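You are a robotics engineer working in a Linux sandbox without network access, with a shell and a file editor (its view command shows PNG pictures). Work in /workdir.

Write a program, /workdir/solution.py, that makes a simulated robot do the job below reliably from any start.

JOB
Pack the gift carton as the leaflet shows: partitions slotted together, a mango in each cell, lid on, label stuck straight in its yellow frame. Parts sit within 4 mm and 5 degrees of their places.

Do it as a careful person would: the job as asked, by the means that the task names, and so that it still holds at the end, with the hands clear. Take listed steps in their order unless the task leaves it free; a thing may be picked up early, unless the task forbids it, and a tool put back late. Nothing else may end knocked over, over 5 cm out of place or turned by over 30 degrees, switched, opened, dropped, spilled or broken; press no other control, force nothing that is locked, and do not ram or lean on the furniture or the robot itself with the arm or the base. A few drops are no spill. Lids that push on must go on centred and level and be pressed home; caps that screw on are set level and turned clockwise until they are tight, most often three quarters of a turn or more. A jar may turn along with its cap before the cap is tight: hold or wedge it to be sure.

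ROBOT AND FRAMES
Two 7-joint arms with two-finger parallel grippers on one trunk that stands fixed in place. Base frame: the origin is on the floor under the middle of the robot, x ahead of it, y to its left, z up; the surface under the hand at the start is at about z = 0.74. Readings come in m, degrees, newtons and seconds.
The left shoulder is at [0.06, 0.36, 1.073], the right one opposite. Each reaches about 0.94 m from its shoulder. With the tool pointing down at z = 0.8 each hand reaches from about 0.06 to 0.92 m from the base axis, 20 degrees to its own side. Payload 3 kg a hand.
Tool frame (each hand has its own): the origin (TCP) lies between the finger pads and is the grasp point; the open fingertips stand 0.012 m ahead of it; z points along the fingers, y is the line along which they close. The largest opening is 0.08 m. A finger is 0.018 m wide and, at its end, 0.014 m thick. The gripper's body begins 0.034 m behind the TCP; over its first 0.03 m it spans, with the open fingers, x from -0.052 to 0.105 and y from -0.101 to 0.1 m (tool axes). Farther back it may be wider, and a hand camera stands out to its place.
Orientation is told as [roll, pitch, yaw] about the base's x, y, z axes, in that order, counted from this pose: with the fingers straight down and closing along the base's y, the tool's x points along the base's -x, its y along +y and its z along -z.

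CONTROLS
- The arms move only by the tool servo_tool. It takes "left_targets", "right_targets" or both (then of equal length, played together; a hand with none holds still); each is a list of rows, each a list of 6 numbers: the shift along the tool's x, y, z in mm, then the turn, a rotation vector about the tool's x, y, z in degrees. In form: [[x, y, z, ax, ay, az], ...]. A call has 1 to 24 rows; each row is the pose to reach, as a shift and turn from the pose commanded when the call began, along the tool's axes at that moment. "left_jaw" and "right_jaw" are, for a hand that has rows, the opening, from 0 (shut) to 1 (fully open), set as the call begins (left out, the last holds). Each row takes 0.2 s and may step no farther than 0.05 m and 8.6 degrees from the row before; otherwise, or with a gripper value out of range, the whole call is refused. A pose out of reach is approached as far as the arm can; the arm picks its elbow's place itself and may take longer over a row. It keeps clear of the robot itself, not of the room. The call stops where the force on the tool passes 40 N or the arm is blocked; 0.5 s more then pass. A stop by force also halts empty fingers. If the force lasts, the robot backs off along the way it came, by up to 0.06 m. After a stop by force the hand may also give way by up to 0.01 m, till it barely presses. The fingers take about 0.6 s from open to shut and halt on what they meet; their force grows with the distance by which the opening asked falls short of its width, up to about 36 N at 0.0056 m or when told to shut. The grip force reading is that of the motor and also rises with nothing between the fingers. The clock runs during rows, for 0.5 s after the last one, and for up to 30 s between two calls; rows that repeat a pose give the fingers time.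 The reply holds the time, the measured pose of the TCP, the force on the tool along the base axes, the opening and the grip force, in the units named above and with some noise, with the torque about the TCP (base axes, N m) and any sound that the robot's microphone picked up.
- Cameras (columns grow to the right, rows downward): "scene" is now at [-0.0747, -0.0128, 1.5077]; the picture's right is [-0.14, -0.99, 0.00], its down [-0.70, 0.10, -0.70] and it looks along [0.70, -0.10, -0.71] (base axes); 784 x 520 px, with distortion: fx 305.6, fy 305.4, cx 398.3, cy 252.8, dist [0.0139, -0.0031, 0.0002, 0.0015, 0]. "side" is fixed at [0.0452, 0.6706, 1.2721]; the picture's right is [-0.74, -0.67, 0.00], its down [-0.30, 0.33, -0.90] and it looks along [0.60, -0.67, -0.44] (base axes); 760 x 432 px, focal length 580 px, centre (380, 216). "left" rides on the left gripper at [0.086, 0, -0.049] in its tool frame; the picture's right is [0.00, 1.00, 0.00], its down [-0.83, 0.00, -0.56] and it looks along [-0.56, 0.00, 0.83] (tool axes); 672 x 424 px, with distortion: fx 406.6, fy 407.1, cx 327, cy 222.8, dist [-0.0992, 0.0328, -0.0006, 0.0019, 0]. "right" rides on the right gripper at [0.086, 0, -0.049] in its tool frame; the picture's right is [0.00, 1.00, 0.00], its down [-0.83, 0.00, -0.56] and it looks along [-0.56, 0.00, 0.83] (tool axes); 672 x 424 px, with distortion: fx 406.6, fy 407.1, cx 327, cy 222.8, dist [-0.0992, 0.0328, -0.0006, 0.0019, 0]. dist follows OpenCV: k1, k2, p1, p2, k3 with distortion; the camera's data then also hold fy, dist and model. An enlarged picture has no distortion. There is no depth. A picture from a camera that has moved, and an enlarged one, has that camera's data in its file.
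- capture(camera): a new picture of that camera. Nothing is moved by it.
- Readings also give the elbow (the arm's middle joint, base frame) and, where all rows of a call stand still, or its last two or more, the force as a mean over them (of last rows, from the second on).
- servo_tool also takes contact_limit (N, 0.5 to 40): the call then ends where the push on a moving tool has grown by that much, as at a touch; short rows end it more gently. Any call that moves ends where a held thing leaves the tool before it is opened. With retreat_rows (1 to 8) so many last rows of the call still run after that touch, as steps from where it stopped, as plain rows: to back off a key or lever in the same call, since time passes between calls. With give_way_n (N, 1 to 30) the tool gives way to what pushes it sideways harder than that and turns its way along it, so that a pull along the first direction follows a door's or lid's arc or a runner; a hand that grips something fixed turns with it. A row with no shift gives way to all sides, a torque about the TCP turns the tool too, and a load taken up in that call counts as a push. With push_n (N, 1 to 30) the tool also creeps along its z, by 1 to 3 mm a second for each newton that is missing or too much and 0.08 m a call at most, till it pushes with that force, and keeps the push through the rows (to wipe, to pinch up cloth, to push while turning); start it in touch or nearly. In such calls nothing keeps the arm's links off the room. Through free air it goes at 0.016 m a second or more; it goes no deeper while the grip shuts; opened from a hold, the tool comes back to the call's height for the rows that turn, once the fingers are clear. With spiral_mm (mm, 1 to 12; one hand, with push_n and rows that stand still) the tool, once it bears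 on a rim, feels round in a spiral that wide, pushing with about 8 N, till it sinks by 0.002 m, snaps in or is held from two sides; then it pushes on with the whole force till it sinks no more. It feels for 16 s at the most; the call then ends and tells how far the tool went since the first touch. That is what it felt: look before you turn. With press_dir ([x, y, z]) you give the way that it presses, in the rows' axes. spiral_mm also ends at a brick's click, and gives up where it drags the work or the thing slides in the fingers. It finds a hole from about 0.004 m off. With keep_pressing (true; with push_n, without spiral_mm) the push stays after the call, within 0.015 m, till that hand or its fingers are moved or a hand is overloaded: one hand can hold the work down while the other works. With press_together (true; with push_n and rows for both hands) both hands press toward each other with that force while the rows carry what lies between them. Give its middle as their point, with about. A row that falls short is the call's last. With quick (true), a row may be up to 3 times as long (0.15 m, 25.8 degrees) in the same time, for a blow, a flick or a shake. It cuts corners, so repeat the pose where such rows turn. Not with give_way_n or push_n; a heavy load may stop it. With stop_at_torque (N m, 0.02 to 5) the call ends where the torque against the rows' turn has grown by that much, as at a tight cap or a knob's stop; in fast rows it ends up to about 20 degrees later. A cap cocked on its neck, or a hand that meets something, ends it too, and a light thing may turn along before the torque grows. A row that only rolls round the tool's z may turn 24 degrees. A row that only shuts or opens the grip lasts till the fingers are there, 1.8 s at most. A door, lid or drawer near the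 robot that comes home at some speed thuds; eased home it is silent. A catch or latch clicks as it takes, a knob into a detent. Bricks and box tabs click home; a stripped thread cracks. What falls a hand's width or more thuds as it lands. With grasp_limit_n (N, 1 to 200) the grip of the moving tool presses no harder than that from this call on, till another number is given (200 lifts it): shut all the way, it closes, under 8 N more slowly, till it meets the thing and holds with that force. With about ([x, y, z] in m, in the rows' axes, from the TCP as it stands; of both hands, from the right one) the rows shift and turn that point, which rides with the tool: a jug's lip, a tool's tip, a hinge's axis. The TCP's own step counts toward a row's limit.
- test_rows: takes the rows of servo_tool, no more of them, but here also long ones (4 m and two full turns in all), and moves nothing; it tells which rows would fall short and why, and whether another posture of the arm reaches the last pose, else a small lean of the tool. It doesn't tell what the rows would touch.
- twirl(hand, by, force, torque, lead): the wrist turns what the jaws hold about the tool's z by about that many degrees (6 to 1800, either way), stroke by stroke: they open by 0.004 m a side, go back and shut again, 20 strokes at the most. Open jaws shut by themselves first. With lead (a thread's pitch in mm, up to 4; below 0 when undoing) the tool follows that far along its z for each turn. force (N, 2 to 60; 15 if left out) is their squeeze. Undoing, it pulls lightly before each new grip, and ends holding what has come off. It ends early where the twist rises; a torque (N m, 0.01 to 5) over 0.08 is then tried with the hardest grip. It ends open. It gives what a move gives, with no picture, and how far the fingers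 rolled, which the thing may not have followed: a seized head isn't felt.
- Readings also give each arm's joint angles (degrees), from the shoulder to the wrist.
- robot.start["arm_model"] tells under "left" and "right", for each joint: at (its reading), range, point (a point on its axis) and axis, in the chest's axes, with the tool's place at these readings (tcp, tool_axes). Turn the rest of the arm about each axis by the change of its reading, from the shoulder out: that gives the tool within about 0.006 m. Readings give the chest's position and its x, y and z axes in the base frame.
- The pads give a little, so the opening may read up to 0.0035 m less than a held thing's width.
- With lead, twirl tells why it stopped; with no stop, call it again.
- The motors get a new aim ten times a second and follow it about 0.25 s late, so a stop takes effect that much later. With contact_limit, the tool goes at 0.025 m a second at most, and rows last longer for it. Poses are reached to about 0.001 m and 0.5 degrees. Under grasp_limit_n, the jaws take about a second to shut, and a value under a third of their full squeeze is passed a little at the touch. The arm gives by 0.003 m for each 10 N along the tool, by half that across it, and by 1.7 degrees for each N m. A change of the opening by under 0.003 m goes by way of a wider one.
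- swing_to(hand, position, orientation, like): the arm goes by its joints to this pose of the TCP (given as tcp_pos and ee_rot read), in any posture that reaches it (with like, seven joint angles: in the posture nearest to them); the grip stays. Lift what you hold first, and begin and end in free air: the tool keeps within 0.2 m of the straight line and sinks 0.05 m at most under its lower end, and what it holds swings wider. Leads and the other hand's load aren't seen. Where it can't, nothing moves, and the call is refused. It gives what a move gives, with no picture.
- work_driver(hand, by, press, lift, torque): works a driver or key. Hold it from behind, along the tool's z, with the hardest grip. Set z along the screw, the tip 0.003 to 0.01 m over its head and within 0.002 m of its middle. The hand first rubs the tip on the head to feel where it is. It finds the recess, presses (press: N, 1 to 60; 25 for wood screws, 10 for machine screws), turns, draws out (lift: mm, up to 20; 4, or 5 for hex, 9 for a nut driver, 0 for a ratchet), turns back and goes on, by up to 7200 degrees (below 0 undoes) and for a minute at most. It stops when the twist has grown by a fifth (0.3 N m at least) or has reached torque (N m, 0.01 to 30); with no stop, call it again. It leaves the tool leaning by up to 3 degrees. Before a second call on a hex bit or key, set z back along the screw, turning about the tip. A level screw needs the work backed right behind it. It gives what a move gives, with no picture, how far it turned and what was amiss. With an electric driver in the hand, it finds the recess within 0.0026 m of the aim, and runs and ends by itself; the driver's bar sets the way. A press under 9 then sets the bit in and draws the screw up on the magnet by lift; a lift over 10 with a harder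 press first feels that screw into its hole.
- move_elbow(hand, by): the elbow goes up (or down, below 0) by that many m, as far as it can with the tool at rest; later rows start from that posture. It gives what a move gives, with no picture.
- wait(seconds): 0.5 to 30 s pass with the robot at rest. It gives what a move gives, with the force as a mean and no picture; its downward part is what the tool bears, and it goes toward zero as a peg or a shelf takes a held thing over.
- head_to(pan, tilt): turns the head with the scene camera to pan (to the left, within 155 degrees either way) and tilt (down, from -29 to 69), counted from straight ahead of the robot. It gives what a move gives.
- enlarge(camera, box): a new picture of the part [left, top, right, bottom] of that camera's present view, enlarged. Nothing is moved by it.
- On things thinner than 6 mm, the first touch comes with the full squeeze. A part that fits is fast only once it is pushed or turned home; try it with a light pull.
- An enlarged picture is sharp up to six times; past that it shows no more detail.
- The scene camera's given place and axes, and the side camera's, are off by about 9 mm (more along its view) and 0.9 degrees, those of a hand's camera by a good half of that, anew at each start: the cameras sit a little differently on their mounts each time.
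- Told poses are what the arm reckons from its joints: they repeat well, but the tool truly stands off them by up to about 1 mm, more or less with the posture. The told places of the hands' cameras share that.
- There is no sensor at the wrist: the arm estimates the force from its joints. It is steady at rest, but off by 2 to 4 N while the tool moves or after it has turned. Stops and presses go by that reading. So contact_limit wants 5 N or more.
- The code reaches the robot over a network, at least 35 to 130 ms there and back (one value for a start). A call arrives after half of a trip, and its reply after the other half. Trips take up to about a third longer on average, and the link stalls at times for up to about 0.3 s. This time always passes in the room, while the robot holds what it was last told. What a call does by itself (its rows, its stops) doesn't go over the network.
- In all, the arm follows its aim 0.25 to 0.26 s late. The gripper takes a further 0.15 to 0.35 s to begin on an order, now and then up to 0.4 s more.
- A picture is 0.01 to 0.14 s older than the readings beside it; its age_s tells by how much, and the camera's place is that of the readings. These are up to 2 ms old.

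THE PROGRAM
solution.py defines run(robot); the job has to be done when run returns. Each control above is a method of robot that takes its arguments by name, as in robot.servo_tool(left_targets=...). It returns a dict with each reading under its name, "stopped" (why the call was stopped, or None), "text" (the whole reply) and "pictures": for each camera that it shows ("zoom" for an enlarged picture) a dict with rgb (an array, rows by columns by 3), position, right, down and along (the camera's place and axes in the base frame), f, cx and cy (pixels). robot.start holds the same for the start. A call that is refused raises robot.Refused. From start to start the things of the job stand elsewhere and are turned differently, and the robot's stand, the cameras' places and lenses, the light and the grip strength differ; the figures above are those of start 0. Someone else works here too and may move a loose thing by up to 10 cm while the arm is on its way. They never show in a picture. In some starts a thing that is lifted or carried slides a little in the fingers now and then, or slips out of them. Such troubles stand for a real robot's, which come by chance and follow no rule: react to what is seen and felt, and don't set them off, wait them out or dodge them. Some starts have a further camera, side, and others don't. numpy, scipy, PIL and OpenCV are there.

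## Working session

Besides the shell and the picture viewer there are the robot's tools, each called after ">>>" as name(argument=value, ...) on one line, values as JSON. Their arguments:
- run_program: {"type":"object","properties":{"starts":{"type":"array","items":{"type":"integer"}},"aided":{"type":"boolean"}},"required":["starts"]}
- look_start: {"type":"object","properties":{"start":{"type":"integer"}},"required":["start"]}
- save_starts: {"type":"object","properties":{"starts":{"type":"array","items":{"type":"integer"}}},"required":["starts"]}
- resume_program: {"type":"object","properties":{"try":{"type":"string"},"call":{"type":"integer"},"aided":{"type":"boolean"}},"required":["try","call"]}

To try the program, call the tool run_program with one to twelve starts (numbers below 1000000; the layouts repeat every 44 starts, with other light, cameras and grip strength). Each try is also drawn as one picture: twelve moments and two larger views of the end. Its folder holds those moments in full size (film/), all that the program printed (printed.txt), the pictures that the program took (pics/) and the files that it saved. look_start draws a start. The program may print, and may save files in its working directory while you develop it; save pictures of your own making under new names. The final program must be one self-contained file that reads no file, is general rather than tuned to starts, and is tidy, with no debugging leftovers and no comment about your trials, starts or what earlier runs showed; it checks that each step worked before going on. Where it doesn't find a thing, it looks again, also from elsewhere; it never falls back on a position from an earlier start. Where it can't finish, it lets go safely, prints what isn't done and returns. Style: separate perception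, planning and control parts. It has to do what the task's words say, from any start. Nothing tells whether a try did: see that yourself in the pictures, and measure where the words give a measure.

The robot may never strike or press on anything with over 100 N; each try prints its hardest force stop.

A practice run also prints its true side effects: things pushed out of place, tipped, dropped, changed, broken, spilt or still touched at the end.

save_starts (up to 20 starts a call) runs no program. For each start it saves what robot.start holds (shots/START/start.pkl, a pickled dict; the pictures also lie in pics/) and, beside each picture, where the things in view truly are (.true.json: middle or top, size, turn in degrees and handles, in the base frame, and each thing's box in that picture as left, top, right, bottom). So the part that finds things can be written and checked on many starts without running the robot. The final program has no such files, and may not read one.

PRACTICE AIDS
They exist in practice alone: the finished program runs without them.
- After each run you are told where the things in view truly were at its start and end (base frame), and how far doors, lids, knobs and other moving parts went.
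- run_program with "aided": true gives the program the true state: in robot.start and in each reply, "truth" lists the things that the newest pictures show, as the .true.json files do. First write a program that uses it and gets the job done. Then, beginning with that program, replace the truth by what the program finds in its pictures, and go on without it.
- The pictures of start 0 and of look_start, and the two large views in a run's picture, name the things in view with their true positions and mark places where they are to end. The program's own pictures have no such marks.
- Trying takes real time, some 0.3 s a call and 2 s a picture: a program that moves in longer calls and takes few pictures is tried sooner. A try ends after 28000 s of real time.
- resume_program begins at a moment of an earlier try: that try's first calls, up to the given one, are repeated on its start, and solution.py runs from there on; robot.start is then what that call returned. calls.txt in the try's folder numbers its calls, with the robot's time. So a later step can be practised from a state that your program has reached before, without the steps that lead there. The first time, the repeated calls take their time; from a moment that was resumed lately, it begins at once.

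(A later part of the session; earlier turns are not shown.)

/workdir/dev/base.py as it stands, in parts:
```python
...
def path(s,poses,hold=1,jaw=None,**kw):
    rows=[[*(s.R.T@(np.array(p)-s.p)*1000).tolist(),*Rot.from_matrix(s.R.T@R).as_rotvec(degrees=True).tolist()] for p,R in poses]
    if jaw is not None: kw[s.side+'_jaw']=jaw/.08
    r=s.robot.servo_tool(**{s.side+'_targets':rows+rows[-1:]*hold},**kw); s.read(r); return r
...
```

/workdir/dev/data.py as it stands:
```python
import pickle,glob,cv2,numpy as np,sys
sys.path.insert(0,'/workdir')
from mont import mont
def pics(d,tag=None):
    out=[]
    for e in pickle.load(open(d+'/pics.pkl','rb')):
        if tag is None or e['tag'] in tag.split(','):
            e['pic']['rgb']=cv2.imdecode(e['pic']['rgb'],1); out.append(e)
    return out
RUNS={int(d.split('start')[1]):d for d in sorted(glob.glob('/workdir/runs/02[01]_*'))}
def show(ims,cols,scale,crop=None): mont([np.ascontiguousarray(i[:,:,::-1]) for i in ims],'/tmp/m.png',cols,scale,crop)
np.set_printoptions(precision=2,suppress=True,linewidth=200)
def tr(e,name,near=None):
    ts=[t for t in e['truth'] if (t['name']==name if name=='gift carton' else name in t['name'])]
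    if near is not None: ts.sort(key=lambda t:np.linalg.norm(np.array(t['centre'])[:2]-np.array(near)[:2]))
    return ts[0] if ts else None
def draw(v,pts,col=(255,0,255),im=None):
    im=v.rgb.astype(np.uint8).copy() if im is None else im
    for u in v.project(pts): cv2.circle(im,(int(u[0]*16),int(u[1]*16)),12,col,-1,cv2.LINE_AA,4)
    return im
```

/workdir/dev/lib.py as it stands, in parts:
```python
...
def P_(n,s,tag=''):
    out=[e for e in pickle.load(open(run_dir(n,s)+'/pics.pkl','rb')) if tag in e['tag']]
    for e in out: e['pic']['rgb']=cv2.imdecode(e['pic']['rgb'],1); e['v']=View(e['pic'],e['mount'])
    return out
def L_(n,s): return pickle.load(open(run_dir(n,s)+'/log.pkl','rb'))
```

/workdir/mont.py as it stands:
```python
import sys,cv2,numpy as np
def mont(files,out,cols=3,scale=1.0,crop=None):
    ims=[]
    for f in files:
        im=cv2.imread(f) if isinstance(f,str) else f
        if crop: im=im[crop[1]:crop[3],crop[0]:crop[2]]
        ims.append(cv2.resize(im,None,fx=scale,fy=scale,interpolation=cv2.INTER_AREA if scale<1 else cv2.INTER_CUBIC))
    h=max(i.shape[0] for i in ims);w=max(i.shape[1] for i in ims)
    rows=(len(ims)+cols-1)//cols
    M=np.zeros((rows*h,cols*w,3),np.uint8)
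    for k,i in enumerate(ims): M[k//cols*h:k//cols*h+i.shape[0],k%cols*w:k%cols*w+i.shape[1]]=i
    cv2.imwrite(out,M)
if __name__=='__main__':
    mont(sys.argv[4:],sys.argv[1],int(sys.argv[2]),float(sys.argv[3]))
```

```bash
cd /workdir && cat src/c_mango.py src/d_partition.py src/e_lid.py
```

```text
def is_grey(colours):
    return colours.min(-1) > 0.76 * colours.max(-1)


def is_orange(colours):
    red, green, blue = np.moveaxis(colours, -1, 0)
    return (green - blue > 0.33 * red) & (green < 0.96 * red) & (red > 50)


def find_mangoes(view, near, radius, z=BOARD_Z + MANGO_RISE):
    """Rough poses of the mangoes within radius: a white net with an orange tip beside it."""
    cell = 0.002
    origin = Pose.level(at_height(near, z))
    top = np.nan_to_num(view.overhead(view.rgb, origin, (radius + 0.06,) * 2, cell / 2))
    palest = top.min(-1) + 1
    filled = ndimage.grey_closing(palest, 9)
    white = is_grey(top) & (palest > 0.62 * ndimage.maximum_filter(palest, 61))
    fruit = is_orange(top)
    net, holes, tip = (ndimage.uniform_filter(image.astype(np.float32), size)[::2, ::2] for image, size in
                       ((white, 41), (palest < 0.8 * filled, 31), (fruit, 11)))
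    net = ndimage.gaussian_filter(net, 3) * np.clip(holes / 0.1, 0, 1)
    body = ndimage.uniform_filter(ndimage.grey_closing(white | fruit, 7).astype(np.float32), 7)[::2, ::2]
    yaws = np.arange(0, 180, 10)
    scores = []
    for yaw in yaws:
        def at(image, along, across):
            shift = turn(UP * yaw)[:2, :2] @ [along, across] / cell
            return np.roll(image, -np.round(shift).astype(int), (0, 1))

        tips = [np.maximum(at(tip, side * 0.037, 0), at(tip, side * 0.045, 0)) for side in (1, -1)]
        inside = np.mean([at(body, x, y) for x in (-0.018, 0.018) for y in (-0.018, 0.018)], 0)
        beside = np.mean([at(body, x, y) for x in (-0.018, 0.018) for y in (-0.038, 0.038)], 0)
        scores.append(net * (0.7 * np.maximum(*tips) + 0.3 * np.minimum(*tips)) * inside * (1 - beside))
    scores = ndimage.uniform_filter(np.array(scores), 3, mode="wrap")
    best = scores.max(0)
    found = []
    for row, column in np.argwhere((best > 0.3) & (best == ndimage.maximum_filter(best, 37))):
        offset = np.array([row - len(best) // 2, column - len(best) // 2, 0]) * cell
        if np.linalg.norm(offset) <= radius:
            found.append(Pose.level(origin.point(offset), yaws[np.argmax(scores[:, row, column])]))
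    return found


def outline_mango(view, rough):
    """Centroid of a mango seen from about above, x toward its fat stem end; None if no whole outline shows."""
    cell = 0.0005
    angles = np.radians(np.arange(0, 360, 5))
    rays = np.stack([np.cos(angles), np.sin(angles), 0 * angles], 1)
    radii = 1 / np.linalg.norm(rays[:, :2] / MANGO_SIZE * 2, axis=1)
    pose = rough
    for reach in (0.014, 0.009, 0.007):
        top = view.overhead(view.red, pose, (0.07, 0.05), cell)
        unseen = np.isnan(top)
        top = np.where(unseen, np.nan, np.log(ndimage.grey_closing(np.nan_to_num(top), 9) + 20))
        steps = np.arange(-reach, reach, cell)
        strip = rays[:, None, :2] * (radii[:, None] + steps)[..., None] / cell + np.array(top.shape) // 2
        drop = -ndimage.gaussian_filter1d(np.nan_to_num(np.gradient(sample(top, strip[..., ::-1]), axis=1)), 1.5)
        edge = smoothest_path(np.minimum(drop, 0.1), 0.006)
        border = rays * (radii + steps[edge])[:, None]
        moments = cv2.moments(border[:, :2].astype(np.float32) * 1000)
        middle = np.array([moments["m10"], moments["m01"], 0]) / moments["m00"]
        yaw = math.degrees(math.atan2(2 * moments["mu11"], moments["mu20"] - moments["mu02"])) / 2
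        pose = pose.nudged([*middle, 0, 0, yaw])
    size = np.ptp(border[:, :2], axis=0) / MANGO_SIZE
    if np.mean(drop[np.arange(len(edge)), edge] > 0.015) < 0.85 or not np.all(np.abs(size - 1.05) < 0.2):
        return None
    return pose if moments["nu30"] < 0 else pose.nudged([0, 0, 0, 0, 0, 180])


def smoothest_path(gain, cost):
    """For each row of a closed ring, the column that gains most less cost for each step aside."""
    columns = np.arange(gain.shape[1])
    aside = cost * np.abs(columns[:, None] - columns)
    total, sources = np.zeros(len(columns)), []
    for row in np.tile(gain, (3, 1)):
        sources.append(np.argmax(total - aside, 1))
        total = row + np.max(total - aside, 1)
    path = [np.argmax(total)]
    for source in sources[:0:-1]:
        path.append(source[path[-1]])
    return np.array(path[::-1][len(gain):2 * len(gain)])


def cross_sights(views, points):
    """Where two views' lines of sight through their points cross, and by how much they miss."""
    ways = [unit(point - view.camera.at) for view, point in zip(views, points)]
    lengths = np.linalg.lstsq(np.transpose([ways[0], -ways[1]]), points[1] - points[0], rcond=None)[0]
    first, second = (point + length * way for point, length, way in zip(points, lengths, ways))
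    return (first + second) / 2, np.linalg.norm(first - second)


def holds_mango(view, cell):
    """Whether a net shows at the top of a cell."""
    top = view.overhead(view.rgb, cell.shifted(UP * (0.8 * MANGO_RISE)), (0.016, 0.022), 0.001)
    return is_grey(np.nan_to_num(top)).mean() > 0.5


def covers_walls(view, walls):
    """The middle of whatever net or fruit lies across the given top edges, or None."""
    colours = np.nan_to_num(sample(view.rgb, view.project(walls[None])))[0]
    covered = is_grey(colours) & (colours[:, BLUE] > 1.15 * np.median(colours[:, BLUE]))
    return walls[covered].mean(0) if covered.sum() >= 8 else None


def is_bare(view, spot, half):
    """Whether nothing lies on the patch of table round spot."""
    top = view.overhead(cv2.blur(np.log(view.rgb + 20), (3, 3)), spot, half, 0.002)
    steps = [np.abs(np.diff(top, axis=axis)).max(-1) for axis in (0, 1)]
    return all(np.mean(step < 0.1) > 0.99 for step in steps)


def partition_corner(length):
    """The edge between a standing partition's top and the end face that its x points to."""
    x, y = length / 2, PARTITION_THICKNESS / 2
    return Outline.of([((x, -y / 2, 0), (x, y / 2, 0), X)], 0.0003, channel=BLUE)


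def partition_top(length):
    x, y = length / 2, PARTITION_THICKNESS / 2
    return Outline.of([((-x, side * y, 0), (x, side * y, 0), side * Y) for side in (1, -1)], 0.006)


def find_partitions(view, near, radius, yaw, z=BOARD_Z + PARTITION_HEIGHT):
    """(pose of the top's middle, length) of each partition that stands within radius, about along yaw."""
    cell = 0.0007
    half = (radius + TWO_SLOT / 2, radius)
    origins = [Pose.level(at_height(near, z), yaw + change) for change in np.arange(-6, 6.1, 0.5)]
    scores = []
    for origin in origins:
        top = ndimage.uniform_filter(np.log(np.nan_to_num(view.overhead(view.red, origin, half, cell)) + 10), (5, 2))
        ridge = np.clip((top - np.maximum(np.roll(top, 5, 1), np.roll(top, -5, 1))) / 0.3, -0.5, 1)
        scores.append(ndimage.uniform_filter(ridge, (round(ONE_SLOT / cell), 2), mode="constant"))
    scores = np.array(scores)
    found = []
    while scores.max() > 0.7:
        index, row, column = np.unravel_index(np.argmax(scores), scores.shape)
        scores[:, :, max(0, column - 20):column + 20] = 0
        pose = origins[index].then(Pose.level(np.array([row, column, 0]) * cell - [*half, 0]))
        if pose.local(view.camera.at)[0] < 0:
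            pose = pose.nudged([0, 0, 0, 0, 0, 180])
        pose, _ = fit_pose([view], partition_top(ONE_SLOT), pose, (0, 2, 0, 0, 0, 1), (3, 2))
        colours = np.nan_to_num(view.overhead(view.rgb, pose, (0.15, cell), cell)).mean(1) + 1
        red, _, blue = np.median(colours, 0)
        line = colours[:, RED] / red
        rise = ndimage.gaussian_filter1d(line, 1.5, order=1)[:100]
        far_end = np.argmax(rise)
        notches = 1 - line / ndimage.grey_closing(line, 15)
        slots = [far_end + round((TWO_SLOT / 2 + side * SLOT_OFFSET) / cell) for side in (1, -1)]
        length = TWO_SLOT if min(notches[slot - 6:slot + 7].max() for slot in slots) > 0.12 else ONE_SLOT
        if rise[far_end] > 0.03 and 0.4 < blue / red < 0.85:
            found.append((pose.then(Pose.level(X * (far_end * cell - 0.15 + length / 2))), length))
    return found


def refine_partition(view, pose, length):
    """The standing partition seen from above its gripped end; None if it is not there."""
    pose, support = fit_pose([view], partition_top(length), pose, (0, 3, 0, 0, 0, 1), (12, 6, 3))
    return locate_corner(view, pose, length) if support > 0.45 else None


def locate_corner(view, pose, length, sideways=0.0):
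    """The pose slid along its x (and up to sideways mm across) to where the corner shows, or None."""
    fits = [fit_pose([view], partition_corner(length), pose.nudged([0, across, 0, 0, 0, 0]),
                     (8, 0, 0, 0, 0, 0), (20, 4)) for across in np.arange(-sideways, sideways + 0.1, 0.5)]
    best = max(support for _, support in fits)
    good = [fit for fit, support in fits if support == best]
    return good[len(good) // 2] if best > 0.5 else None


def stands_at(view, seat, length):
    """Whether the view shows a partition's top edge at its seat in the carton."""
    line = Outline.of([(-0.45 * length * X, 0.45 * length * X, Y)], 0.004, PARTITION_THICKNESS)
    pose, support = fit_pose([view], line, seat, (0, 2, 0, 0, 0, 1), (4, 2))
    return support > 0.6 and np.abs(seat.local(pose.point(line.points))[:, 1]).max() < 0.003


def find_lid(view, near, radius, z=BOARD_Z + LID_DEPTH):
    """Pose of the middle of the lid's top, by its yellow frame and band; None if not seen."""
    frame, score = find_rectangle(view, ndimage.maximum_filter(np.log(view.red + 20), 2), FRAME_SIZE,
                                  at_height(near, z), radius, np.arange(0, 180, 4), 0.002, 0.25, 1.0)
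    both = [frame.nudged([0, 0, 0, 0, 0, flip]).then(Pose.level(-FRAME_OFFSET * X)) for flip in (0, 180)]
    band = [[0.006 - LID_SIZE[0] / 2, y, 0] for y in np.linspace(-0.11, 0.11, 45) if abs(y) > 0.06]
    lights = [sample(view.red, view.project(lid.point([band]))) for lid in both]
    if score < 0.3 or any(np.isnan(light).all() for light in lights):
        return None
    lid = both[np.argmax([np.nanmedian(light) for light in lights])]
    lid, support = fit_pose([view], FRAME, lid, (10, 10, 15, 3, 3, 5), (6, 3, 2))
    return lid if support > 0.8 else None


def refine_lid(view, lid):
    lid, support = fit_pose([view], FRAME, lid, (10, 10, 10, 3, 3, 5), (12, 6, 3, 2))
    return lid if support > 0.75 else None


def locate_held_lid(view, lid):
    """The lid in the fingers, where it can only have slid or tipped along the pads; None if unclear."""
    lid, support = fit_pose([view], FRAME, lid, (0.7, 5, 3, 3, 0.7, 0.5), (25, 12, 6, 3))
    return lid if support > 0.5 else None


def find_label(view, near, radius, z, outline):
    """Pose of the label lying flat at the height z; None if not seen."""
    label, score = find_rectangle(view, ndimage.grey_closing(np.log(view.red + 20), 9), np.subtract(LABEL_SIZE, 0.002),
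                                  at_height(near, z), radius, np.arange(0, 180, 3), 0.001, 0.3)
    ends = [np.median(np.nan_to_num(view.overhead(view.rgb, label.then(Pose.level(X * side * 0.016)),
                                                  (0.003, 0.03), 0.001)), (0, 1)) + 1 for side in (1, -1)]
    redness = [1 - end[GREEN] / end[RED] for end in ends]
    if score < 0.3 or max(redness) < 0.35 or min(redness) > 0.2:
        return None
    label = label.nudged([0, 0, 0, 0, 0, 180 * np.argmax(redness)])
    label, support = fit_pose([view], outline, label, (5, 5, 0, 0, 0, 3), (10, 5, 2))
    return label if support > 0.6 else None
```

```bash
cd /workdir && cat src/g_plan.py; cat dev/log.py dev/lib.py dev/sl.py; ls dev runs
```

```text
# ======================================================================================
# Planning
# ======================================================================================

POINTING_DOWN = np.diag([-1.0, 1.0, -1.0])
OUTWARD = {"left": 1, "right": -1}
REACH = 0.70            # the most that stretch() may be
WRIST_RANGE = 150       # either way from easy_yaw()
TRAVEL_Z = 0.91         # at this height a hand and its load pass over the work

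PARTITION_GRIP = (0.066, 0.008)     # from the gripped end and under the top edge
MANGO_GRIP_RISE = 0.008
LABEL_LEAN = -35        # of the fingers that pick the label; they then slope down toward the stand
LABEL_FREE = 0.053      # length of label that stands out of the fingers


def tool_at(point, yaw=0.0, lean=(0, 0, 0)):
    return Pose(np.array(point, float), turn(lean) @ turn(UP * yaw) @ POINTING_DOWN)


def bearing(side, point):
    x, y, _ = point - SHOULDERS[side]
    return math.degrees(math.atan2(y, x))


def easy_yaw(side, point):
    """The tool's yaw in the middle of the wrist's range."""
    return bearing(side, point) - 45 * OUTWARD[side]


def yaw_and_lean(side, tool):
    """Undoes tool_at; the yaw is counted the way the wrist has to turn."""
    hinge = np.cross(tool.axes[:, 2], UP)
    lean = hinge / max(np.linalg.norm(hinge), 1e-9) * math.degrees(math.acos(np.clip(-tool.axes[2, 2], -1, 1)))
    yaw = Pose(tool.at, turn(-lean) @ tool.axes @ POINTING_DOWN).yaw
    middle = easy_yaw(side, tool.at)
    return middle + wrap(yaw - middle), lean


def stretch(side, tool):
    """Distance from the shoulder to the wrist."""
    along = tool.axes[:, 2]
    flange = tool.at - 0.207 * along - SHOULDERS[side]
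    return np.linalg.norm(flange - 0.088 * unit(flange - (flange @ along) * along))


def leaned(side, tool, pivot=None):
    """The tool leaning about pivot (else its TCP) just enough to be in reach."""
    pivot = np.zeros(3) if pivot is None else tool.local(pivot)
    hinge = unit(np.cross(tool.at - SHOULDERS[side], UP)) @ tool.axes
    options = [tool.nudged([0, 0, 0, *(hinge * angle)], pivot) for angle in range(31)]
    return next((option for option in options if stretch(side, option) <= REACH), options[-1])


def viewpoint(side, target, yaw, distance):
    """Tool pose from which the hand's camera sees the target, clear of the fingers."""
    tool = tool_at(target, yaw)
    return leaned(side, tool.shifted(-tool.axes @ (distance * np.array([-0.5, 0, 0.866]) + CAMERA_IN_TOOL)), target)


def parking(side):
    return tool_at([0.45, 0.5 * OUTWARD[side], 1.05])


def nearer_side(point):
    return min(SHOULDERS, key=lambda side: apart(point, SHOULDERS[side]))


def straight_path(side, start, goal, step):
    (yaw, lean), (last_yaw, last_lean) = yaw_and_lean(side, start), yaw_and_lean(side, goal)
    count = max(1, math.ceil(np.linalg.norm(goal.at - start.at) / step),
                math.ceil((abs(last_yaw - yaw) + np.linalg.norm(last_lean - lean)) / 7.8))
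    return [tool_at(start.at + (goal.at - start.at) * share, yaw + (last_yaw - yaw) * share,
                    lean + (last_lean - lean) * share) for share in np.arange(1, count + 1) / count]


def search_spots(near):
    """Points to look at: near, then the rest of the table from there outward."""
    grid = [np.array([x, y, near[2]]) for x in (0.44, 0.63, 0.82) for y in np.linspace(-0.6, 0.6, 7)]
    return [near] + sorted(grid, key=lambda spot: apart(spot, near))


def partition_seat(carton, offset, side):
    """Top of the two-slot partition (offset None) or of a cross one, x toward the hand's camera."""
    height = FLOOR_Z + PARTITION_HEIGHT - RIM_Z
    if offset is None:
        return carton.then(Pose.level([0, 0, height], 180))
    return carton.then(Pose.level([offset, 0, height], 90 * OUTWARD[side]))


def partition_grip(partition, length):
    return partition.then(tool_at([length / 2 - PARTITION_GRIP[0], 0, -PARTITION_GRIP[1]], 180))


def partition_entry(seat, length):
    """Poses of the partition: the near end dips in first and finds its wall, then the far end follows."""
    corner = np.array([length / 2, 0, -PARTITION_HEIGHT])
    steps = [(-4, 66, 2.5), (-4, 58, 2.5), (-4, 53, 2.5), (-1, 53, 2.5), (1.5, 53, 2.5), (1.3, 53, 1.2), (1, 53, 0),
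             (0.5, 49, 0)]
    return [seat.nudged([along, 0, up, 0, tilt, 0], corner) for along, up, tilt in steps]


def cell_pose(carton, cell):
    """Where a mango's centroid belongs, x toward its stem."""
    return carton.then(Pose.level([cell[0], cell[1] - MANGO_CENTROID, FLOOR_Z + MANGO_RISE - RIM_Z], -90))


def wall_tops(carton):
    """Points along the top edges of the seated partitions."""
    return np.vstack([partition_seat(carton, offset, "left").point(np.linspace(-0.11 * X, 0.11 * X, 110))
                      for offset in (None, SLOT_OFFSET, -SLOT_OFFSET)])


def beside_carton(carton, point, margin):
    return bool(np.all(np.abs(carton.local(point)[:2]) < np.divide(CARTON_SIZE, 2) + margin))


def mango_grip(side, mango, carton):
    """Where there is room, the hand faces so that the stem will point the leaflet's way."""
    point = mango.at + UP * MANGO_GRIP_RISE
    if beside_carton(carton, point, 0.105):
        point[2] = max(point[2], RIM_Z - 0.032)     # the gripper's body stays over the rim
    wanted = mango.yaw + (0 if side == "left" else 180)

    def has_room(yaw):
        camera = tool_at(point, yaw).point(CAMERA_IN_TOOL)
        return (abs(wrap(yaw - easy_yaw(side, point))) < WRIST_RANGE and carton.local(camera)[0] < 0.22
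                and (point[2] > RIM_Z or not beside_carton(carton, camera, 0.03)))

    yaw = next(filter(has_room, (wanted, wanted + 180)), facing_yaw(side, mango))
    return leaned(side, tool_at(point, yaw))


def facing_yaw(side, thing):
    """The tool's yaw along the thing's x, either way round, that has the camera on the robot's side."""
    middle = bearing(side, thing.at) - 30 * OUTWARD[side]
    return middle + wrap(thing.yaw - middle, 180)


def mango_release(side, carton, cell, stem_ahead=True):
    """The fingers do not fit into a cell beside a mango, so they open just over its walls."""
    walls = RIM_Z if cell[0] else FLOOR_Z + PARTITION_HEIGHT
    place = cell_pose(carton, cell).at if stem_ahead else carton.point([cell[0], cell[1] + MANGO_CENTROID, 0])
    return tool_at(at_height(place, walls + FINGERTIP + 0.0015), carton.yaw - 90 * OUTWARD[side])


def handover_spots(carton):
    """Patches of table in front of the board that both hands reach."""
    return [Pose.level(at_height(carton.point([-0.24, y, 0]), TABLE_Z), carton.yaw) for y in (0, 0.08, -0.08, 0.16)]


def lid_seat(carton):
    return carton.shifted(UP * (CLOSED_Z - RIM_Z))


def lid_grip(side, lid, carton):
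    """Across the handle, facing so that the wrist has the range to turn the lid straight."""
    def strain(grip):
        return max(abs(wrap(yaw_and_lean(side, tool)[0] - easy_yaw(side, tool.at)))
                   for tool in (grip, lid_seat(carton).then(lid.inverse().then(grip))))

    return min((lid.then(tool_at(UP * HANDLE_RISE, yaw)) for yaw in (90, -90)), key=strain)


def lid_entry(seat):
    """Poses of the lid: one corner dips first and hooks over the carton's, then the lid is laid level."""
    corner = np.array([LID_SIZE[0] / 2, -LID_SIZE[1] / 2, -LID_DEPTH])
    steps = [(4, 34, 4), (4, 26, 4), (4, 19, 4), (1, 19, 4), (-1.2, 19, 4), (-1.2, 19, 2), (-1.2, 19, 0), (-0.6, 15, 0)]
    return [seat.nudged([out, -out, up, tilt * 0.7, tilt * 0.7, 0], corner) for out, up, tilt in steps]


def label_skew(side, label):
    """How far the tool has to turn about its closing line to reach the label."""
    return next((skew for skew in range(20)
                 if stretch(side, finger_at(label, 42, 50, LABEL_LEAN, skew, 0.05)) < REACH), 20)


def finger_at(label, y, z, lean, skew, offset):
    """Tool pose that has a fingertip at (y, z) mm in the label's frame.

    That fingertip's inner edge lies offset / 2 from the TCP along the tool's y.
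    """
    tool = label.then(tool_at(np.array([0, y, z]) / 1000, 0, X * lean)).nudged([0, 0, 0, 0, -skew, 0])
    return tool.then(Pose.level([0, -offset / 2, -FINGERTIP]))


def label_scoop(label, skew, opening):
    """Tool poses: the lower finger passes under the tab and lifts it along the arc in which it bends."""
    steps = [(42, -22), (32, -22), (22.5, -22), (22.4, -18), (22.2, -14.5), (21.5, -11), (20.4, -7.7), (18.8, -4.5),
             (16.8, -1.5), (14.8, 1.5), (14.2, 5), (14, 8)]
    return [finger_at(label, y, z, LABEL_LEAN, skew, opening) for y, z in steps]


def label_pinch(label, skew, opening):
    return finger_at(label, 14, 8, LABEL_LEAN, skew, opening)


def label_roll_on(place, skew):
    """Tool poses: the free edge is set down on its line, and the label is rolled on from there."""
    edge = place.then(Pose.level(-Y * LABEL_SIZE[1] / 2))
    steps = [(20.7, 48.8, -25), (30.2, 43.1, -25), (39.7, 33.3, -25), (43.1, 26.9, -22), (45.1, 21.0, -18),
             (46.3, 15, -12), (45.3, 12, -6), (44.3, 11, 0)]
    return [finger_at(edge, y, z, lean, skew, 0) for y, z, lean in steps]


def label_release(place, skew, opening):
    """One finger draws away from under the tab while the other comes down on the label."""
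    height = max(1.5, 11 - opening * 1000) + 0.16 * skew
    return finger_at(place, 44.3 - LABEL_SIZE[1] * 500, height, 0, skew, -opening)


def label_presses(label):
    return [label.then(tool_at([x, y, FINGERTIP])) for y, xs in ((0, (-1, 1)), (-0.021, (1, -1)), (0.021, (-1, 1)))
            for x in np.multiply(xs, 0.011)]


# ---- dev logging ----
import pickle, sys as _sys
class _Spy:
    def __init__(s, robot):
        s.robot = robot; s.start = robot.start; s.Refused = robot.Refused; s.log = []; s.pics = []; s.last = robot.start; s.note('start', robot.start)
    def where(s):
        f = _sys._getframe(); out = []
        while f:
            if f.f_code.co_filename == _Spy.where.__code__.co_filename and f.f_code.co_name not in ('where', 'call', 'run', 'attempt', 'persist', '<lambda>', 'servo', 'follow', 'trace'): out.append(f.f_code.co_name)
            f = f.f_back
        return '/'.join(out[::-1])
    def note(s, tag, r): s.log.append((tag, {k: v for k, v in r.items() if k not in ('pictures', 'arm_model')}))
    def __getattr__(s, name):
        def call(**kw):
            r = getattr(s.robot, name)(**kw); tag = s.where(); s.note(tag, r)
            if name == 'capture':
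                cam = kw['camera']; p = dict(r['pictures'][cam]); p['rgb'] = cv2.imencode('.png', p['rgb'])[1]; h = s.packer.hands[cam]
                s.pics.append(dict(tag=tag, cam=cam, pic=p, p=h.tool.at, R=h.tool.axes, w=h.width, truth=r.get('truth', []), mount=h.mount, call=len(s.log) - 1, carton=s.packer.carton and tuple(s.packer.carton)))
            return r
        return call
def run(robot):
    spy = _Spy(robot); spy.packer = Packer(spy)
    try: _main(spy.packer)
    finally:
        pickle.dump(spy.log, open('log.pkl', 'wb')); pickle.dump(spy.pics, open('pics.pkl', 'wb'))
def _main(packer): packer.run()
import sys,time,glob; sys.path.insert(0,'/workdir/dev')
from data import *
for f in sorted(glob.glob('/workdir/src/[a-g]_*.py')): exec(compile(open(f).read(),f,'exec'))
np.set_printoptions(precision=2,suppress=True,linewidth=200)
M=pickle.load(open('/workdir/dev/mounts.pkl','rb'))
def V(s,e): return View(e['pic'],M.get((s,e['cam']),np.zeros(6)))
def run_dir(n,s): return glob.glob(f'/workdir/runs/{n:03d}_start{s}')[0]
def P_(n,s,tag=''):
    out=[e for e in pickle.load(open(run_dir(n,s)+'/pics.pkl','rb')) if tag in e['tag']]
    for e in out: e['pic']['rgb']=cv2.imdecode(e['pic']['rgb'],1); e['v']=View(e['pic'],e['mount'])
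    return out
def L_(n,s): return pickle.load(open(run_dir(n,s)+'/log.pkl','rb'))
from lib import *
def show_log(n,s,a,b,name,side):
    for i,(tag,r) in enumerate(L_(n,s)):
        if a<=i<=b and 't' in r:
            ts=[t for t in r['truth'] if name in t['name']]; p=np.array(r[side+'_tcp_pos'])
            t=min(ts,key=lambda t:np.linalg.norm(np.array(t['centre'])-p)) if ts else None
            print(i,tag[-32:],r['t'],(p*1000).round().astype(int),r[side+'_gripper_width'],np.round(r[side+'_ft_force']),(r['stopped'] or '')[:20],t and (t['centre'],t['yaw'],t['tilt']))
if __name__=='__main__':
    L=L_(23,10); ks=[i for i,(t,r) in enumerate(L) if 'shut' in t]; print(ks)
    show_log(23,10,ks[1],ks[2]+1,'one-slot','right')
    L=L_(23,13); ks=[i for i,(t,r) in enumerate(L) if 'shut' in t]; show_log(23,13,ks[0],ks[0]+8,'two-slot','left')
    P=P_(23,10,'fit_partition/view'); ims=[e['pic']['rgb'] for e in P[2:6]]
    ims+=[e['pic']['rgb'] for e in P_(23,13,'partition_is_in')[:1]]+[e['pic']['rgb'] for e in P_(23,9,'look_at_frame')]
    show(ims,4,.6)
dev:
ana.py
base.py
data.py
e1.py
e2.py
e3.py
e4.py
e5.py
e6.py
lib.py
log.py
mounts.pkl
sl.py
t1.py
t2.py
t3.py
t4.py
t5.py
t6.py
t7.py
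t8.py
t9.py
vis.py

runs:
003_start0
004_start0
005_start0
006_start0
007_start5
008_start10
008_start13
008_start5
009_start13
010_start13
011_start13
012_start13
013_start13
014_start13
015_start13
016_start13
017_start13
018_start13
019_start0
019_start1
019_start10
019_start11
019_start15
019_start2
019_start24
019_start3
019_start4
019_start5
019_start6
019_start7
020_start5
021_start0
021_start1
021_start11
021_start15
021_start2
021_start24
021_start3
021_start4
021_start6
021_start7
022_start1
023_start10
023_start11
023_start12
023_start13
023_start14
023_start7
023_start8
023_start9
```

View /workdir/start0/pics/000_scene.png

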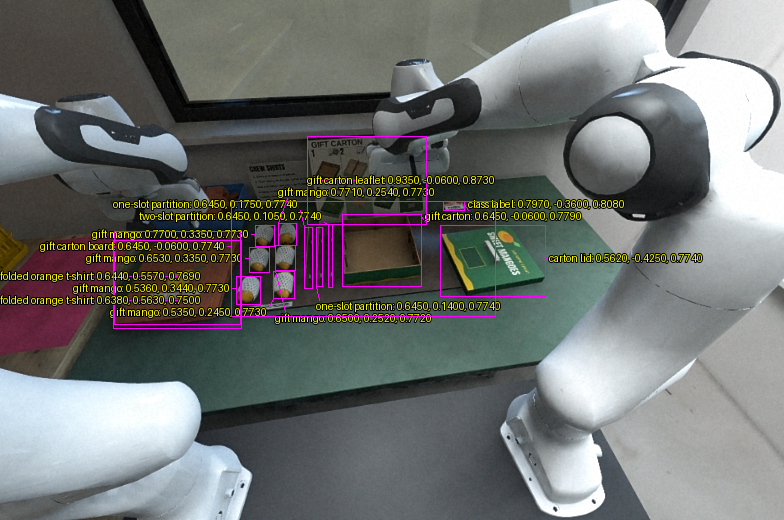

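```bash
cd /workdir && ls runs/023_start9 runs/023_start9/film && cat dev/data.py && python - <<'E'
import sys; sys.path.insert(0,'dev')
from lib import *
L=L_(23,9)
for i,(tag,r) in enumerate(L):
    if 'stick_label' in tag and 't' in r:
        ts=[t for t in r.get('truth',[]) if 'label' in t['name'] and 'stand' not in t['name']]
        print(i,tag[-30:],(np.array(r['right_tcp_pos'])*1000).round(1),r['right_ee_rot'],r['right_gripper_width'],np.round(r['right_ft_force']),[(t['name'][:6],t['centre'],t['size']) for t in ts][:1])
E
```

```text
runs/023_start9:
calls.txt
film
film.png
log.pkl
pics
pics.pkl
printed.txt
solution.py

runs/023_start9/film:
00_0s.png
01_25s.png
02_56s.png
03_79s.png
04_105s.png
05_132s.png
06_158s.png
07_200s.png
08_250s.png
09_310s.png
10_388s.png
11_467s.png
import pickle,glob,cv2,numpy as np,sys
sys.path.insert(0,'/workdir')
from mont import mont
def pics(d,tag=None):
    out=[]
    for e in pickle.load(open(d+'/pics.pkl','rb')):
        if tag is None or e['tag'] in tag.split(','):
            e['pic']['rgb']=cv2.imdecode(e['pic']['rgb'],1); out.append(e)
    return out
RUNS={int(d.split('start')[1]):d for d in sorted(glob.glob('/workdir/runs/02[01]_*'))}
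def show(ims,cols,scale,crop=None): mont([np.ascontiguousarray(i[:,:,::-1]) for i in ims],'/tmp/m.png',cols,scale,crop)
np.set_printoptions(precision=2,suppress=True,linewidth=200)
def tr(e,name,near=None):
    ts=[t for t in e['truth'] if (t['name']==name if name=='gift carton' else name in t['name'])]
    if near is not None: ts.sort(key=lambda t:np.linalg.norm(np.array(t['centre'])[:2]-np.array(near)[:2]))
    return ts[0] if ts else None
def draw(v,pts,col=(255,0,255),im=None):
    im=v.rgb.astype(np.uint8).copy() if im is None else im
    for u in v.project(pts): cv2.circle(im,(int(u[0]*16),int(u[1]*16)),12,col,-1,cv2.LINE_AA,4)
    return im
245 l/look_at_frame/look/travel/go [561.1 -58.6 937.6] [0.0, 0.3, 0.0] 0.0386 [-2.  3.  0.] [('class ', [0.797, -0.36, 0.808], [0.07, 0.044, 0.0])]
247 ke_label/search/look/travel/go [ 697.1 -359.6 1020.4] [0.1, -0.2, -0.3] 0.0386 [-3.  3.  2.] [('class ', [0.797, -0.36, 0.808], [0.07, 0.044, 0.0])]
249 abel/take_label/look/travel/go [ 781.9 -360.1  932.3] [0.1, 0.3, 0.7] 0.0386 [-3.  3.  0.] [('class ', [0.797, -0.36, 0.808], [0.07, 0.044, 0.0])]
251 ick_label/take_label/travel/go [ 797.4 -332.9  910.2] [-34.9, -0.3, 0.4] 0.0516 [-4.  3. -2.] [('class ', [0.797, -0.36, 0.808], [0.07, 0.044, 0.0])]
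252 ick_label/take_label/travel/go [ 795.7 -332.4  870.6] [-35.4, 0.2, 0.3] 0.0516 [-3.  4. -1.] [('class ', [0.797, -0.36, 0.808], [0.07, 0.044, 0.0])]
253 ick_label/take_label/settle/go [ 796.4 -332.8  811.6] [-34.8, 0.0, 0.3] 0.0516 [-2.  4. -0.] [('class ', [0.797, -0.36, 0.808], [0.07, 0.044, 0.0])]
254 ick_label/take_label/settle/go [ 796.3 -332.9  811.7] [-34.8, 0.1, 0.8] 0.0516 [-2.  3. -1.] [('class ', [0.797, -0.36, 0.808], [0.07, 0.044, 0.0])]
255 _main/stick_label/take_label [ 797.  -360.   841.1] [-35.3, -0.4, 0.3] 0.0516 [-2.  4. -1.] [('class ', [0.797, -0.369, 0.82], [0.07, 0.044, 0.0])]
256 _main/stick_label/take_label [ 797.1 -355.4  838.2] [-34.8, 0.0, 0.4] 0.0415 [-3.  4. -1.] [('class ', [0.797, -0.369, 0.82], [0.07, 0.044, 0.0])]
257 _main/stick_label/take_label [ 796.4 -351.2  834.2] [-35.2, 0.1, 0.5] 0.0346 [-3.  4. -2.] [('class ', [0.797, -0.366, 0.819], [0.07, 0.044, 0.0])]
258 _main/stick_label/take_label [ 796.6 -347.3  832.8] [-34.9, 0.1, 0.5] 0.0197 [-3.  3. -1.] [('class ', [0.797, -0.37, 0.82], [0.07, 0.044, 0.0])]
259 _main/stick_label/take_label [ 796.2 -344.2  828.7] [-34.9, 0.1, 0.5] 0.0103 [-3.  4. -1.] [('class ', [0.797, -0.37, 0.819], [0.07, 0.044, 0.0])]
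260 _main/stick_label/take_label [ 797.4 -338.6  826.3] [-34.9, -0.4, 0.5] 0.0005 [-2.  4. -1.] [('class ', [0.798, -0.365, 0.82], [0.07, 0.044, 0.0])]
261 main/stick_label/take_label/go [ 796.8 -358.7  876.7] [-34.9, -0.4, 0.5] 0.0005 [-4.  4. -2.] [('class ', [0.798, -0.374, 0.853], [0.07, 0.044, 0.0])]
262 stick_label/take_label/rise/go [ 797.3 -358.9  929.4] [-34.9, -0.3, 0.5] 0.0005 [-3.  5. -1.] [('class ', [0.799, -0.374, 0.906], [0.07, 0.044, 0.0])]
263 _main/stick_label/lay_label/go [575.4 -66.7 932.2] [-25.5, 0.2, 0.0] 0.0005 [-3.  4. -0.] [('class ', [0.577, -0.078, 0.907], [0.07, 0.044, 0.0])]
264 tick_label/lay_label/settle/go [576.  -67.1 879.4] [-24.6, 0.1, -0.1] 0.0005 [-3.  4. -1.] [('class ', [0.577, -0.079, 0.854], [0.07, 0.044, 0.0])]
265 tick_label/lay_label/settle/go [574.7 -68.2 878.3] [-25.1, -0.3, -0.1] 0.0005 [-4.  4. -1.] [('class ', [0.576, -0.08, 0.853], [0.07, 0.044, 0.0])]
266 _main/stick_label/lay_label [575.8 -48.2 836.6] [-0.2, 0.1, -0.3] 0.0005 [-3.  4. -0.] [('class ', [0.576, -0.072, 0.828], [0.07, 0.044, 0.0])]
267 _main/stick_label/lay_label [575.1 -47.1 831.9] [0.3, 0.0, 0.2] 0.005 [-2.  4.  0.] [('class ', [0.576, -0.07, 0.826], [0.07, 0.044, 0.0])]
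268 _main/stick_label/lay_label [575.3 -45.  828.1] [-0.2, 0.0, -0.3] 0.0079 [-4.  3.  3.] [('class ', [0.576, -0.067, 0.826], [0.07, 0.044, 0.0])]
269 _main/stick_label/lay_label [576.2 -41.3 828.1] [0.2, -0.2, 0.1] 0.0163 [-3.  1.  5.] [('class ', [0.576, -0.064, 0.824], [0.07, 0.044, 0.0])]
270 _main/stick_label/lay_label [576.1 -37.9 828. ] [-0.4, -0.1, -0.2] 0.0254 [-2. -3. 10.] [('class ', [0.576, -0.06, 0.819], [0.07, 0.044, 0.0])]
271 _main/stick_label/lay_label [575.7 -32.5 827.8] [-0.3, 0.0, -0.3] 0.0355 [-2. -4. 12.] [('class ', [0.576, -0.059, 0.815], [0.07, 0.044, 0.0])]
272 _main/stick_label/lay_label/go [574.5 -31.1 852.9] [0.2, 0.3, -0.2] 0.0343 [-3.  3.  1.] [('class ', [0.576, -0.059, 0.816], [0.07, 0.044, 0.0])]
273 k_at_frame/look/travel/rise/go [573.9 -31.2 909.9] [0.2, 0.3, -0.2] 0.0343 [-2.  3.  0.] [('class ', [0.576, -0.059, 0.816], [0.07, 0.044, 0.0])]
274 l/look_at_frame/look/travel/go [561.5 -58.3 937.1] [0.2, 0.3, -0.2] 0.0343 [-3.  4. -0.] [('class ', [0.576, -0.059, 0.816], [0.07, 0.044, 0.0])]
276 _main/stick_label/travel/go [565.7 -58.3 910.1] [-0.1, -0.4, -2.0] 0.0089 [-4.  3. -1.] [('class ', [0.576, -0.059, 0.816], [0.07, 0.044, 0.0])]
277 _main/stick_label/travel/go [564.5 -57.8 833.7] [0.1, 0.0, -2.0] 0.0 [-2.  3. -0.] [('class ', [0.576, -0.059, 0.816], [0.07, 0.044, 0.0])]
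278 _main/stick_label/feel [565.4 -58.3 828.4] [0.1, 0.0, -2.0] 0.0 [-0. -0.  1.] [('class ', [0.576, -0.059, 0.815], [0.07, 0.044, 0.0])]
279 _main/stick_label/go [564.4 -58.1 833.4] [0.0, 0.0, -2.0] 0.0 [-0.  0.  1.] [('class ', [0.576, -0.059, 0.816], [0.07, 0.044, 0.0])]
280 _main/stick_label/go [587.5 -58.7 832.7] [0.1, 0.0, -2.0] 0.0 [-1.  0.  0.] [('class ', [0.576, -0.059, 0.816], [0.07, 0.044, 0.0])]
281 _main/stick_label/feel [587.5 -58.3 828.5] [-0.4, 0.0, -2.5] 0.0 [1. 1. 1.] [('class ', [0.576, -0.059, 0.815], [0.07, 0.044, 0.0])]
282 _main/stick_label/go [587.4 -59.7 833.3] [0.1, -0.1, -2.0] 0.0 [ 1.  1. -0.] [('class ', [0.576, -0.059, 0.816], [0.07, 0.044, 0.0])]
283 _main/stick_label/go [586.5 -80.1 833. ] [0.1, -0.1, -2.0] 0.0 [ 1.  1. -0.] [('class ', [0.576, -0.059, 0.816], [0.07, 0.044, 0.0])]
284 _main/stick_label/feel [587.1 -79.6 826. ] [0.2, 0.4, -2.0] 0.0 [ 0. -2.  1.] [('class ', [0.576, -0.059, 0.816], [0.07, 0.044, 0.0])]
285 _main/stick_label/go [585.9 -80.2 833.4] [0.1, -0.1, -2.0] 0.0 [-1. -1.  0.] [('class ', [0.576, -0.059, 0.816], [0.07, 0.044, 0.0])]
286 _main/stick_label/go [564.5 -79.8 833.8] [0.1, -0.1, -2.0] 0.0 [ 0. -0. -1.] [('class ', [0.576, -0.059, 0.816], [0.07, 0.044, 0.0])]
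287 _main/stick_label/feel [563.9 -78.2 826.6] [-0.2, 0.0, -2.3] 0.0 [-1. -1.  2.] [('class ', [0.576, -0.059, 0.816], [0.07, 0.044, 0.0])]
288 _main/stick_label/go [564.9 -79.2 833.2] [-0.2, 0.0, -2.3] 0.0 [-1. -1.  1.] [('class ', [0.576, -0.059, 0.816], [0.07, 0.044, 0.0])]
289 _main/stick_label/go [565.8 -37.2 833.2] [0.1, 0.0, -1.8] 0.0 [-2. -1.  1.] [('class ', [0.576, -0.059, 0.816], [0.07, 0.044, 0.0])]
290 _main/stick_label/feel [566.  -38.1 828.4] [0.1, 0.0, -2.0] 0.0 [-0.  0.  1.] [('class ', [0.576, -0.059, 0.815], [0.07, 0.044, 0.0])]
291 _main/stick_label/go [566.  -36.5 833.4] [0.1, 0.0, -2.5] 0.0 [ 0. -0. -1.] [('class ', [0.576, -0.059, 0.816], [0.07, 0.044, 0.0])]
292 _main/stick_label/go [588.1 -38.3 833.1] [-0.4, 0.1, -2.0] 0.0 [ 0.  0. -1.] [('class ', [0.576, -0.059, 0.816], [0.07, 0.044, 0.0])]
293 _main/stick_label/feel [587.4 -37.9 828.4] [-0.1, 0.0, -2.0] 0.0 [ 0. -0.  2.] [('class ', [0.576, -0.059, 0.815], [0.07, 0.044, 0.0])]
294 _main/stick_label/go [587.6 -37.9 833.3] [-0.1, 0.0, -2.0] 0.0 [-0.  0.  0.] [('class ', [0.576, -0.059, 0.816], [0.07, 0.044, 0.0])]
295 k_at_frame/look/travel/rise/go [588.2 -38.4 909.9] [0.0, 0.0, -2.0] 0.0 [1. 0. 0.] [('class ', [0.576, -0.059, 0.816], [0.07, 0.044, 0.0])]
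296 l/look_at_frame/look/travel/go [560.7 -56.7 937. ] [0.0, -0.1, -0.6] 0.0 [0. 0. 0.] [('class ', [0.576, -0.059, 0.816], [0.07, 0.044, 0.0])]
```

```bash
cd /workdir && python - <<'E'
import sys; sys.path.insert(0,'dev')
from lib import *
ims=[]
for s in (9,8):
    P=P_(23,s,'look_at_frame')
    for e in P[1:3]:
        ims.append(cv2.resize(e['pic']['rgb'][80:330,180:480],None,fx=2,fy=2,interpolation=cv2.INTER_CUBIC))
show(ims,2,1)
L=L_(23,8)
for i,(tag,r) in enumerate(L):
    if ('lay_label' in tag or 'take_label' in tag) and 't' in r:
        ts=[t for t in r.get('truth',[]) if 'label' in t['name'] and 'stand' not in t['name']]
        print(i,tag[-20:],(np.array(r['right_tcp_pos'])*1000).round(1),r['right_ee_rot'],r['right_gripper_width'],np.round(r['right_ft_force']),[{k:v for k,v in t.items() if k in('centre','top','tilt')} for t in ts][:1])
print(ts[0])
E
```

```text
247 earch/look/travel/go [ 701.4 -358.6 1020.2] [0.1, -0.1, -0.2] 0.0387 [-2. -0. -5.] [{'centre': [0.797, -0.36, 0.808], 'tilt': 0}]
249 label/look/travel/go [ 783.6 -358.9  932.3] [0.0, 0.2, 0.7] 0.0387 [-1.  0. -5.] [{'centre': [0.797, -0.36, 0.808], 'tilt': 0}]
251 take_label/travel/go [ 797.7 -331.3  910.2] [-35.0, -0.3, 0.7] 0.0517 [ 0.  0. -4.] [{'centre': [0.797, -0.36, 0.808], 'tilt': 0}]
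252 take_label/travel/go [ 796.8 -331.6  871.3] [-35.0, 0.1, 0.7] 0.0517 [ 0. -1. -4.] [{'centre': [0.797, -0.36, 0.808], 'tilt': 0}]
253 take_label/settle/go [ 797.1 -331.7  811.1] [-35.0, 0.2, 0.2] 0.0517 [-1. -1. -3.] [{'centre': [0.797, -0.36, 0.808], 'tilt': 0}]
254 take_label/settle/go [ 798.  -331.6  811.7] [-35.0, -0.1, 0.6] 0.0517 [-1. -0. -4.] [{'centre': [0.797, -0.36, 0.808], 'tilt': 0}]
255 ick_label/take_label [ 797.  -359.9  841. ] [-35.0, -0.1, 0.6] 0.0517 [ 0. -0. -5.] [{'centre': [0.797, -0.364, 0.821], 'tilt': 26}]
256 ick_label/take_label [ 797.6 -355.1  838.3] [-35.0, -0.1, 0.5] 0.0396 [ 0. -0. -4.] [{'centre': [0.797, -0.364, 0.821], 'tilt': 27}]
257 ick_label/take_label [ 797.5 -350.4  834.2] [-35.0, 0.0, 0.5] 0.0297 [-1. -0. -5.] [{'centre': [0.797, -0.364, 0.82], 'tilt': 25}]
258 ick_label/take_label [ 796.6 -346.3  832.3] [-35.0, -0.1, 0.6] 0.0198 [-0.  1. -6.] [{'centre': [0.797, -0.364, 0.821], 'tilt': 26}]
259 ick_label/take_label [ 797.9 -342.3  829.4] [-35.0, 0.4, 0.1] 0.0095 [ 0. -0. -5.] [{'centre': [0.797, -0.364, 0.821], 'tilt': 26}]
260 ick_label/take_label [ 797.1 -339.1  825.2] [-35.1, -0.2, 0.6] 0.0004 [-0.  0. -4.] [{'centre': [0.797, -0.365, 0.819], 'tilt': 7}]
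261 _label/take_label/go [ 797.1 -359.2  876.4] [-35.0, -0.1, 0.6] 0.0004 [ 1. -0. -4.] [{'centre': [0.797, -0.375, 0.853], 'tilt': 57}]
262 l/take_label/rise/go [ 797.  -359.3  929.7] [-35.0, -0.1, 0.6] 0.0004 [-1.  0. -5.] [{'centre': [0.797, -0.375, 0.906], 'tilt': 57}]
263 k_label/lay_label/go [579.8 -65.1 932.5] [-25.1, -0.2, 0.2] 0.0004 [-1. -0. -4.] [{'centre': [0.58, -0.077, 0.906], 'tilt': 66}]
264 /lay_label/settle/go [580.2 -66.8 878.7] [-25.0, 0.3, 0.1] 0.0004 [-0. -0. -4.] [{'centre': [0.58, -0.078, 0.852], 'tilt': 67}]
265 /lay_label/settle/go [579.6 -65.4 878.9] [-25.0, -0.3, 0.1] 0.0004 [-0. -1. -4.] [{'centre': [0.58, -0.077, 0.852], 'tilt': 67}]
266 tick_label/lay_label [579.2 -47.2 836.5] [0.2, 0.0, -0.2] 0.0004 [-1.  1. -6.] [{'centre': [0.58, -0.07, 0.828], 'tilt': 12}]
267 tick_label/lay_label [579.6 -45.9 831.4] [-0.3, 0.1, 0.2] 0.0048 [-1.  0. -6.] [{'centre': [0.58, -0.068, 0.826], 'tilt': 3}]
268 tick_label/lay_label [579.1 -43.5 828.7] [0.2, 0.0, 0.2] 0.0077 [-1. -0. -6.] [{'centre': [0.58, -0.066, 0.826], 'tilt': 6}]
269 tick_label/lay_label [579.6 -39.7 826.2] [0.2, 0.0, 0.2] 0.0158 [-2. -1. -5.] [{'centre': [0.58, -0.063, 0.822], 'tilt': 0}]
270 tick_label/lay_label [580.  -35.1 825.9] [-0.3, 0.1, 0.2] 0.0238 [-1. -1. -5.] [{'centre': [0.581, -0.058, 0.816], 'tilt': 0}]
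271 tick_label/lay_label [579.7 -30.5 827.2] [0.2, 0.0, 0.2] 0.0339 [ 0. -0. -5.] [{'centre': [0.581, -0.058, 0.813], 'tilt': 0}]
272 k_label/lay_label/go [579.7 -30.5 856.6] [0.2, 0.0, 0.2] 0.0339 [-0. -0. -5.] [{'centre': [0.581, -0.058, 0.813], 'tilt': 0}]
{'name': 'class label', 'centre': [0.581, -0.058, 0.813], 'size': [0.07, 0.044, 0.0], 'yaw': -90.0, 'tilt': 0, 'foot_top_z': [0.813, 0.814]}
```

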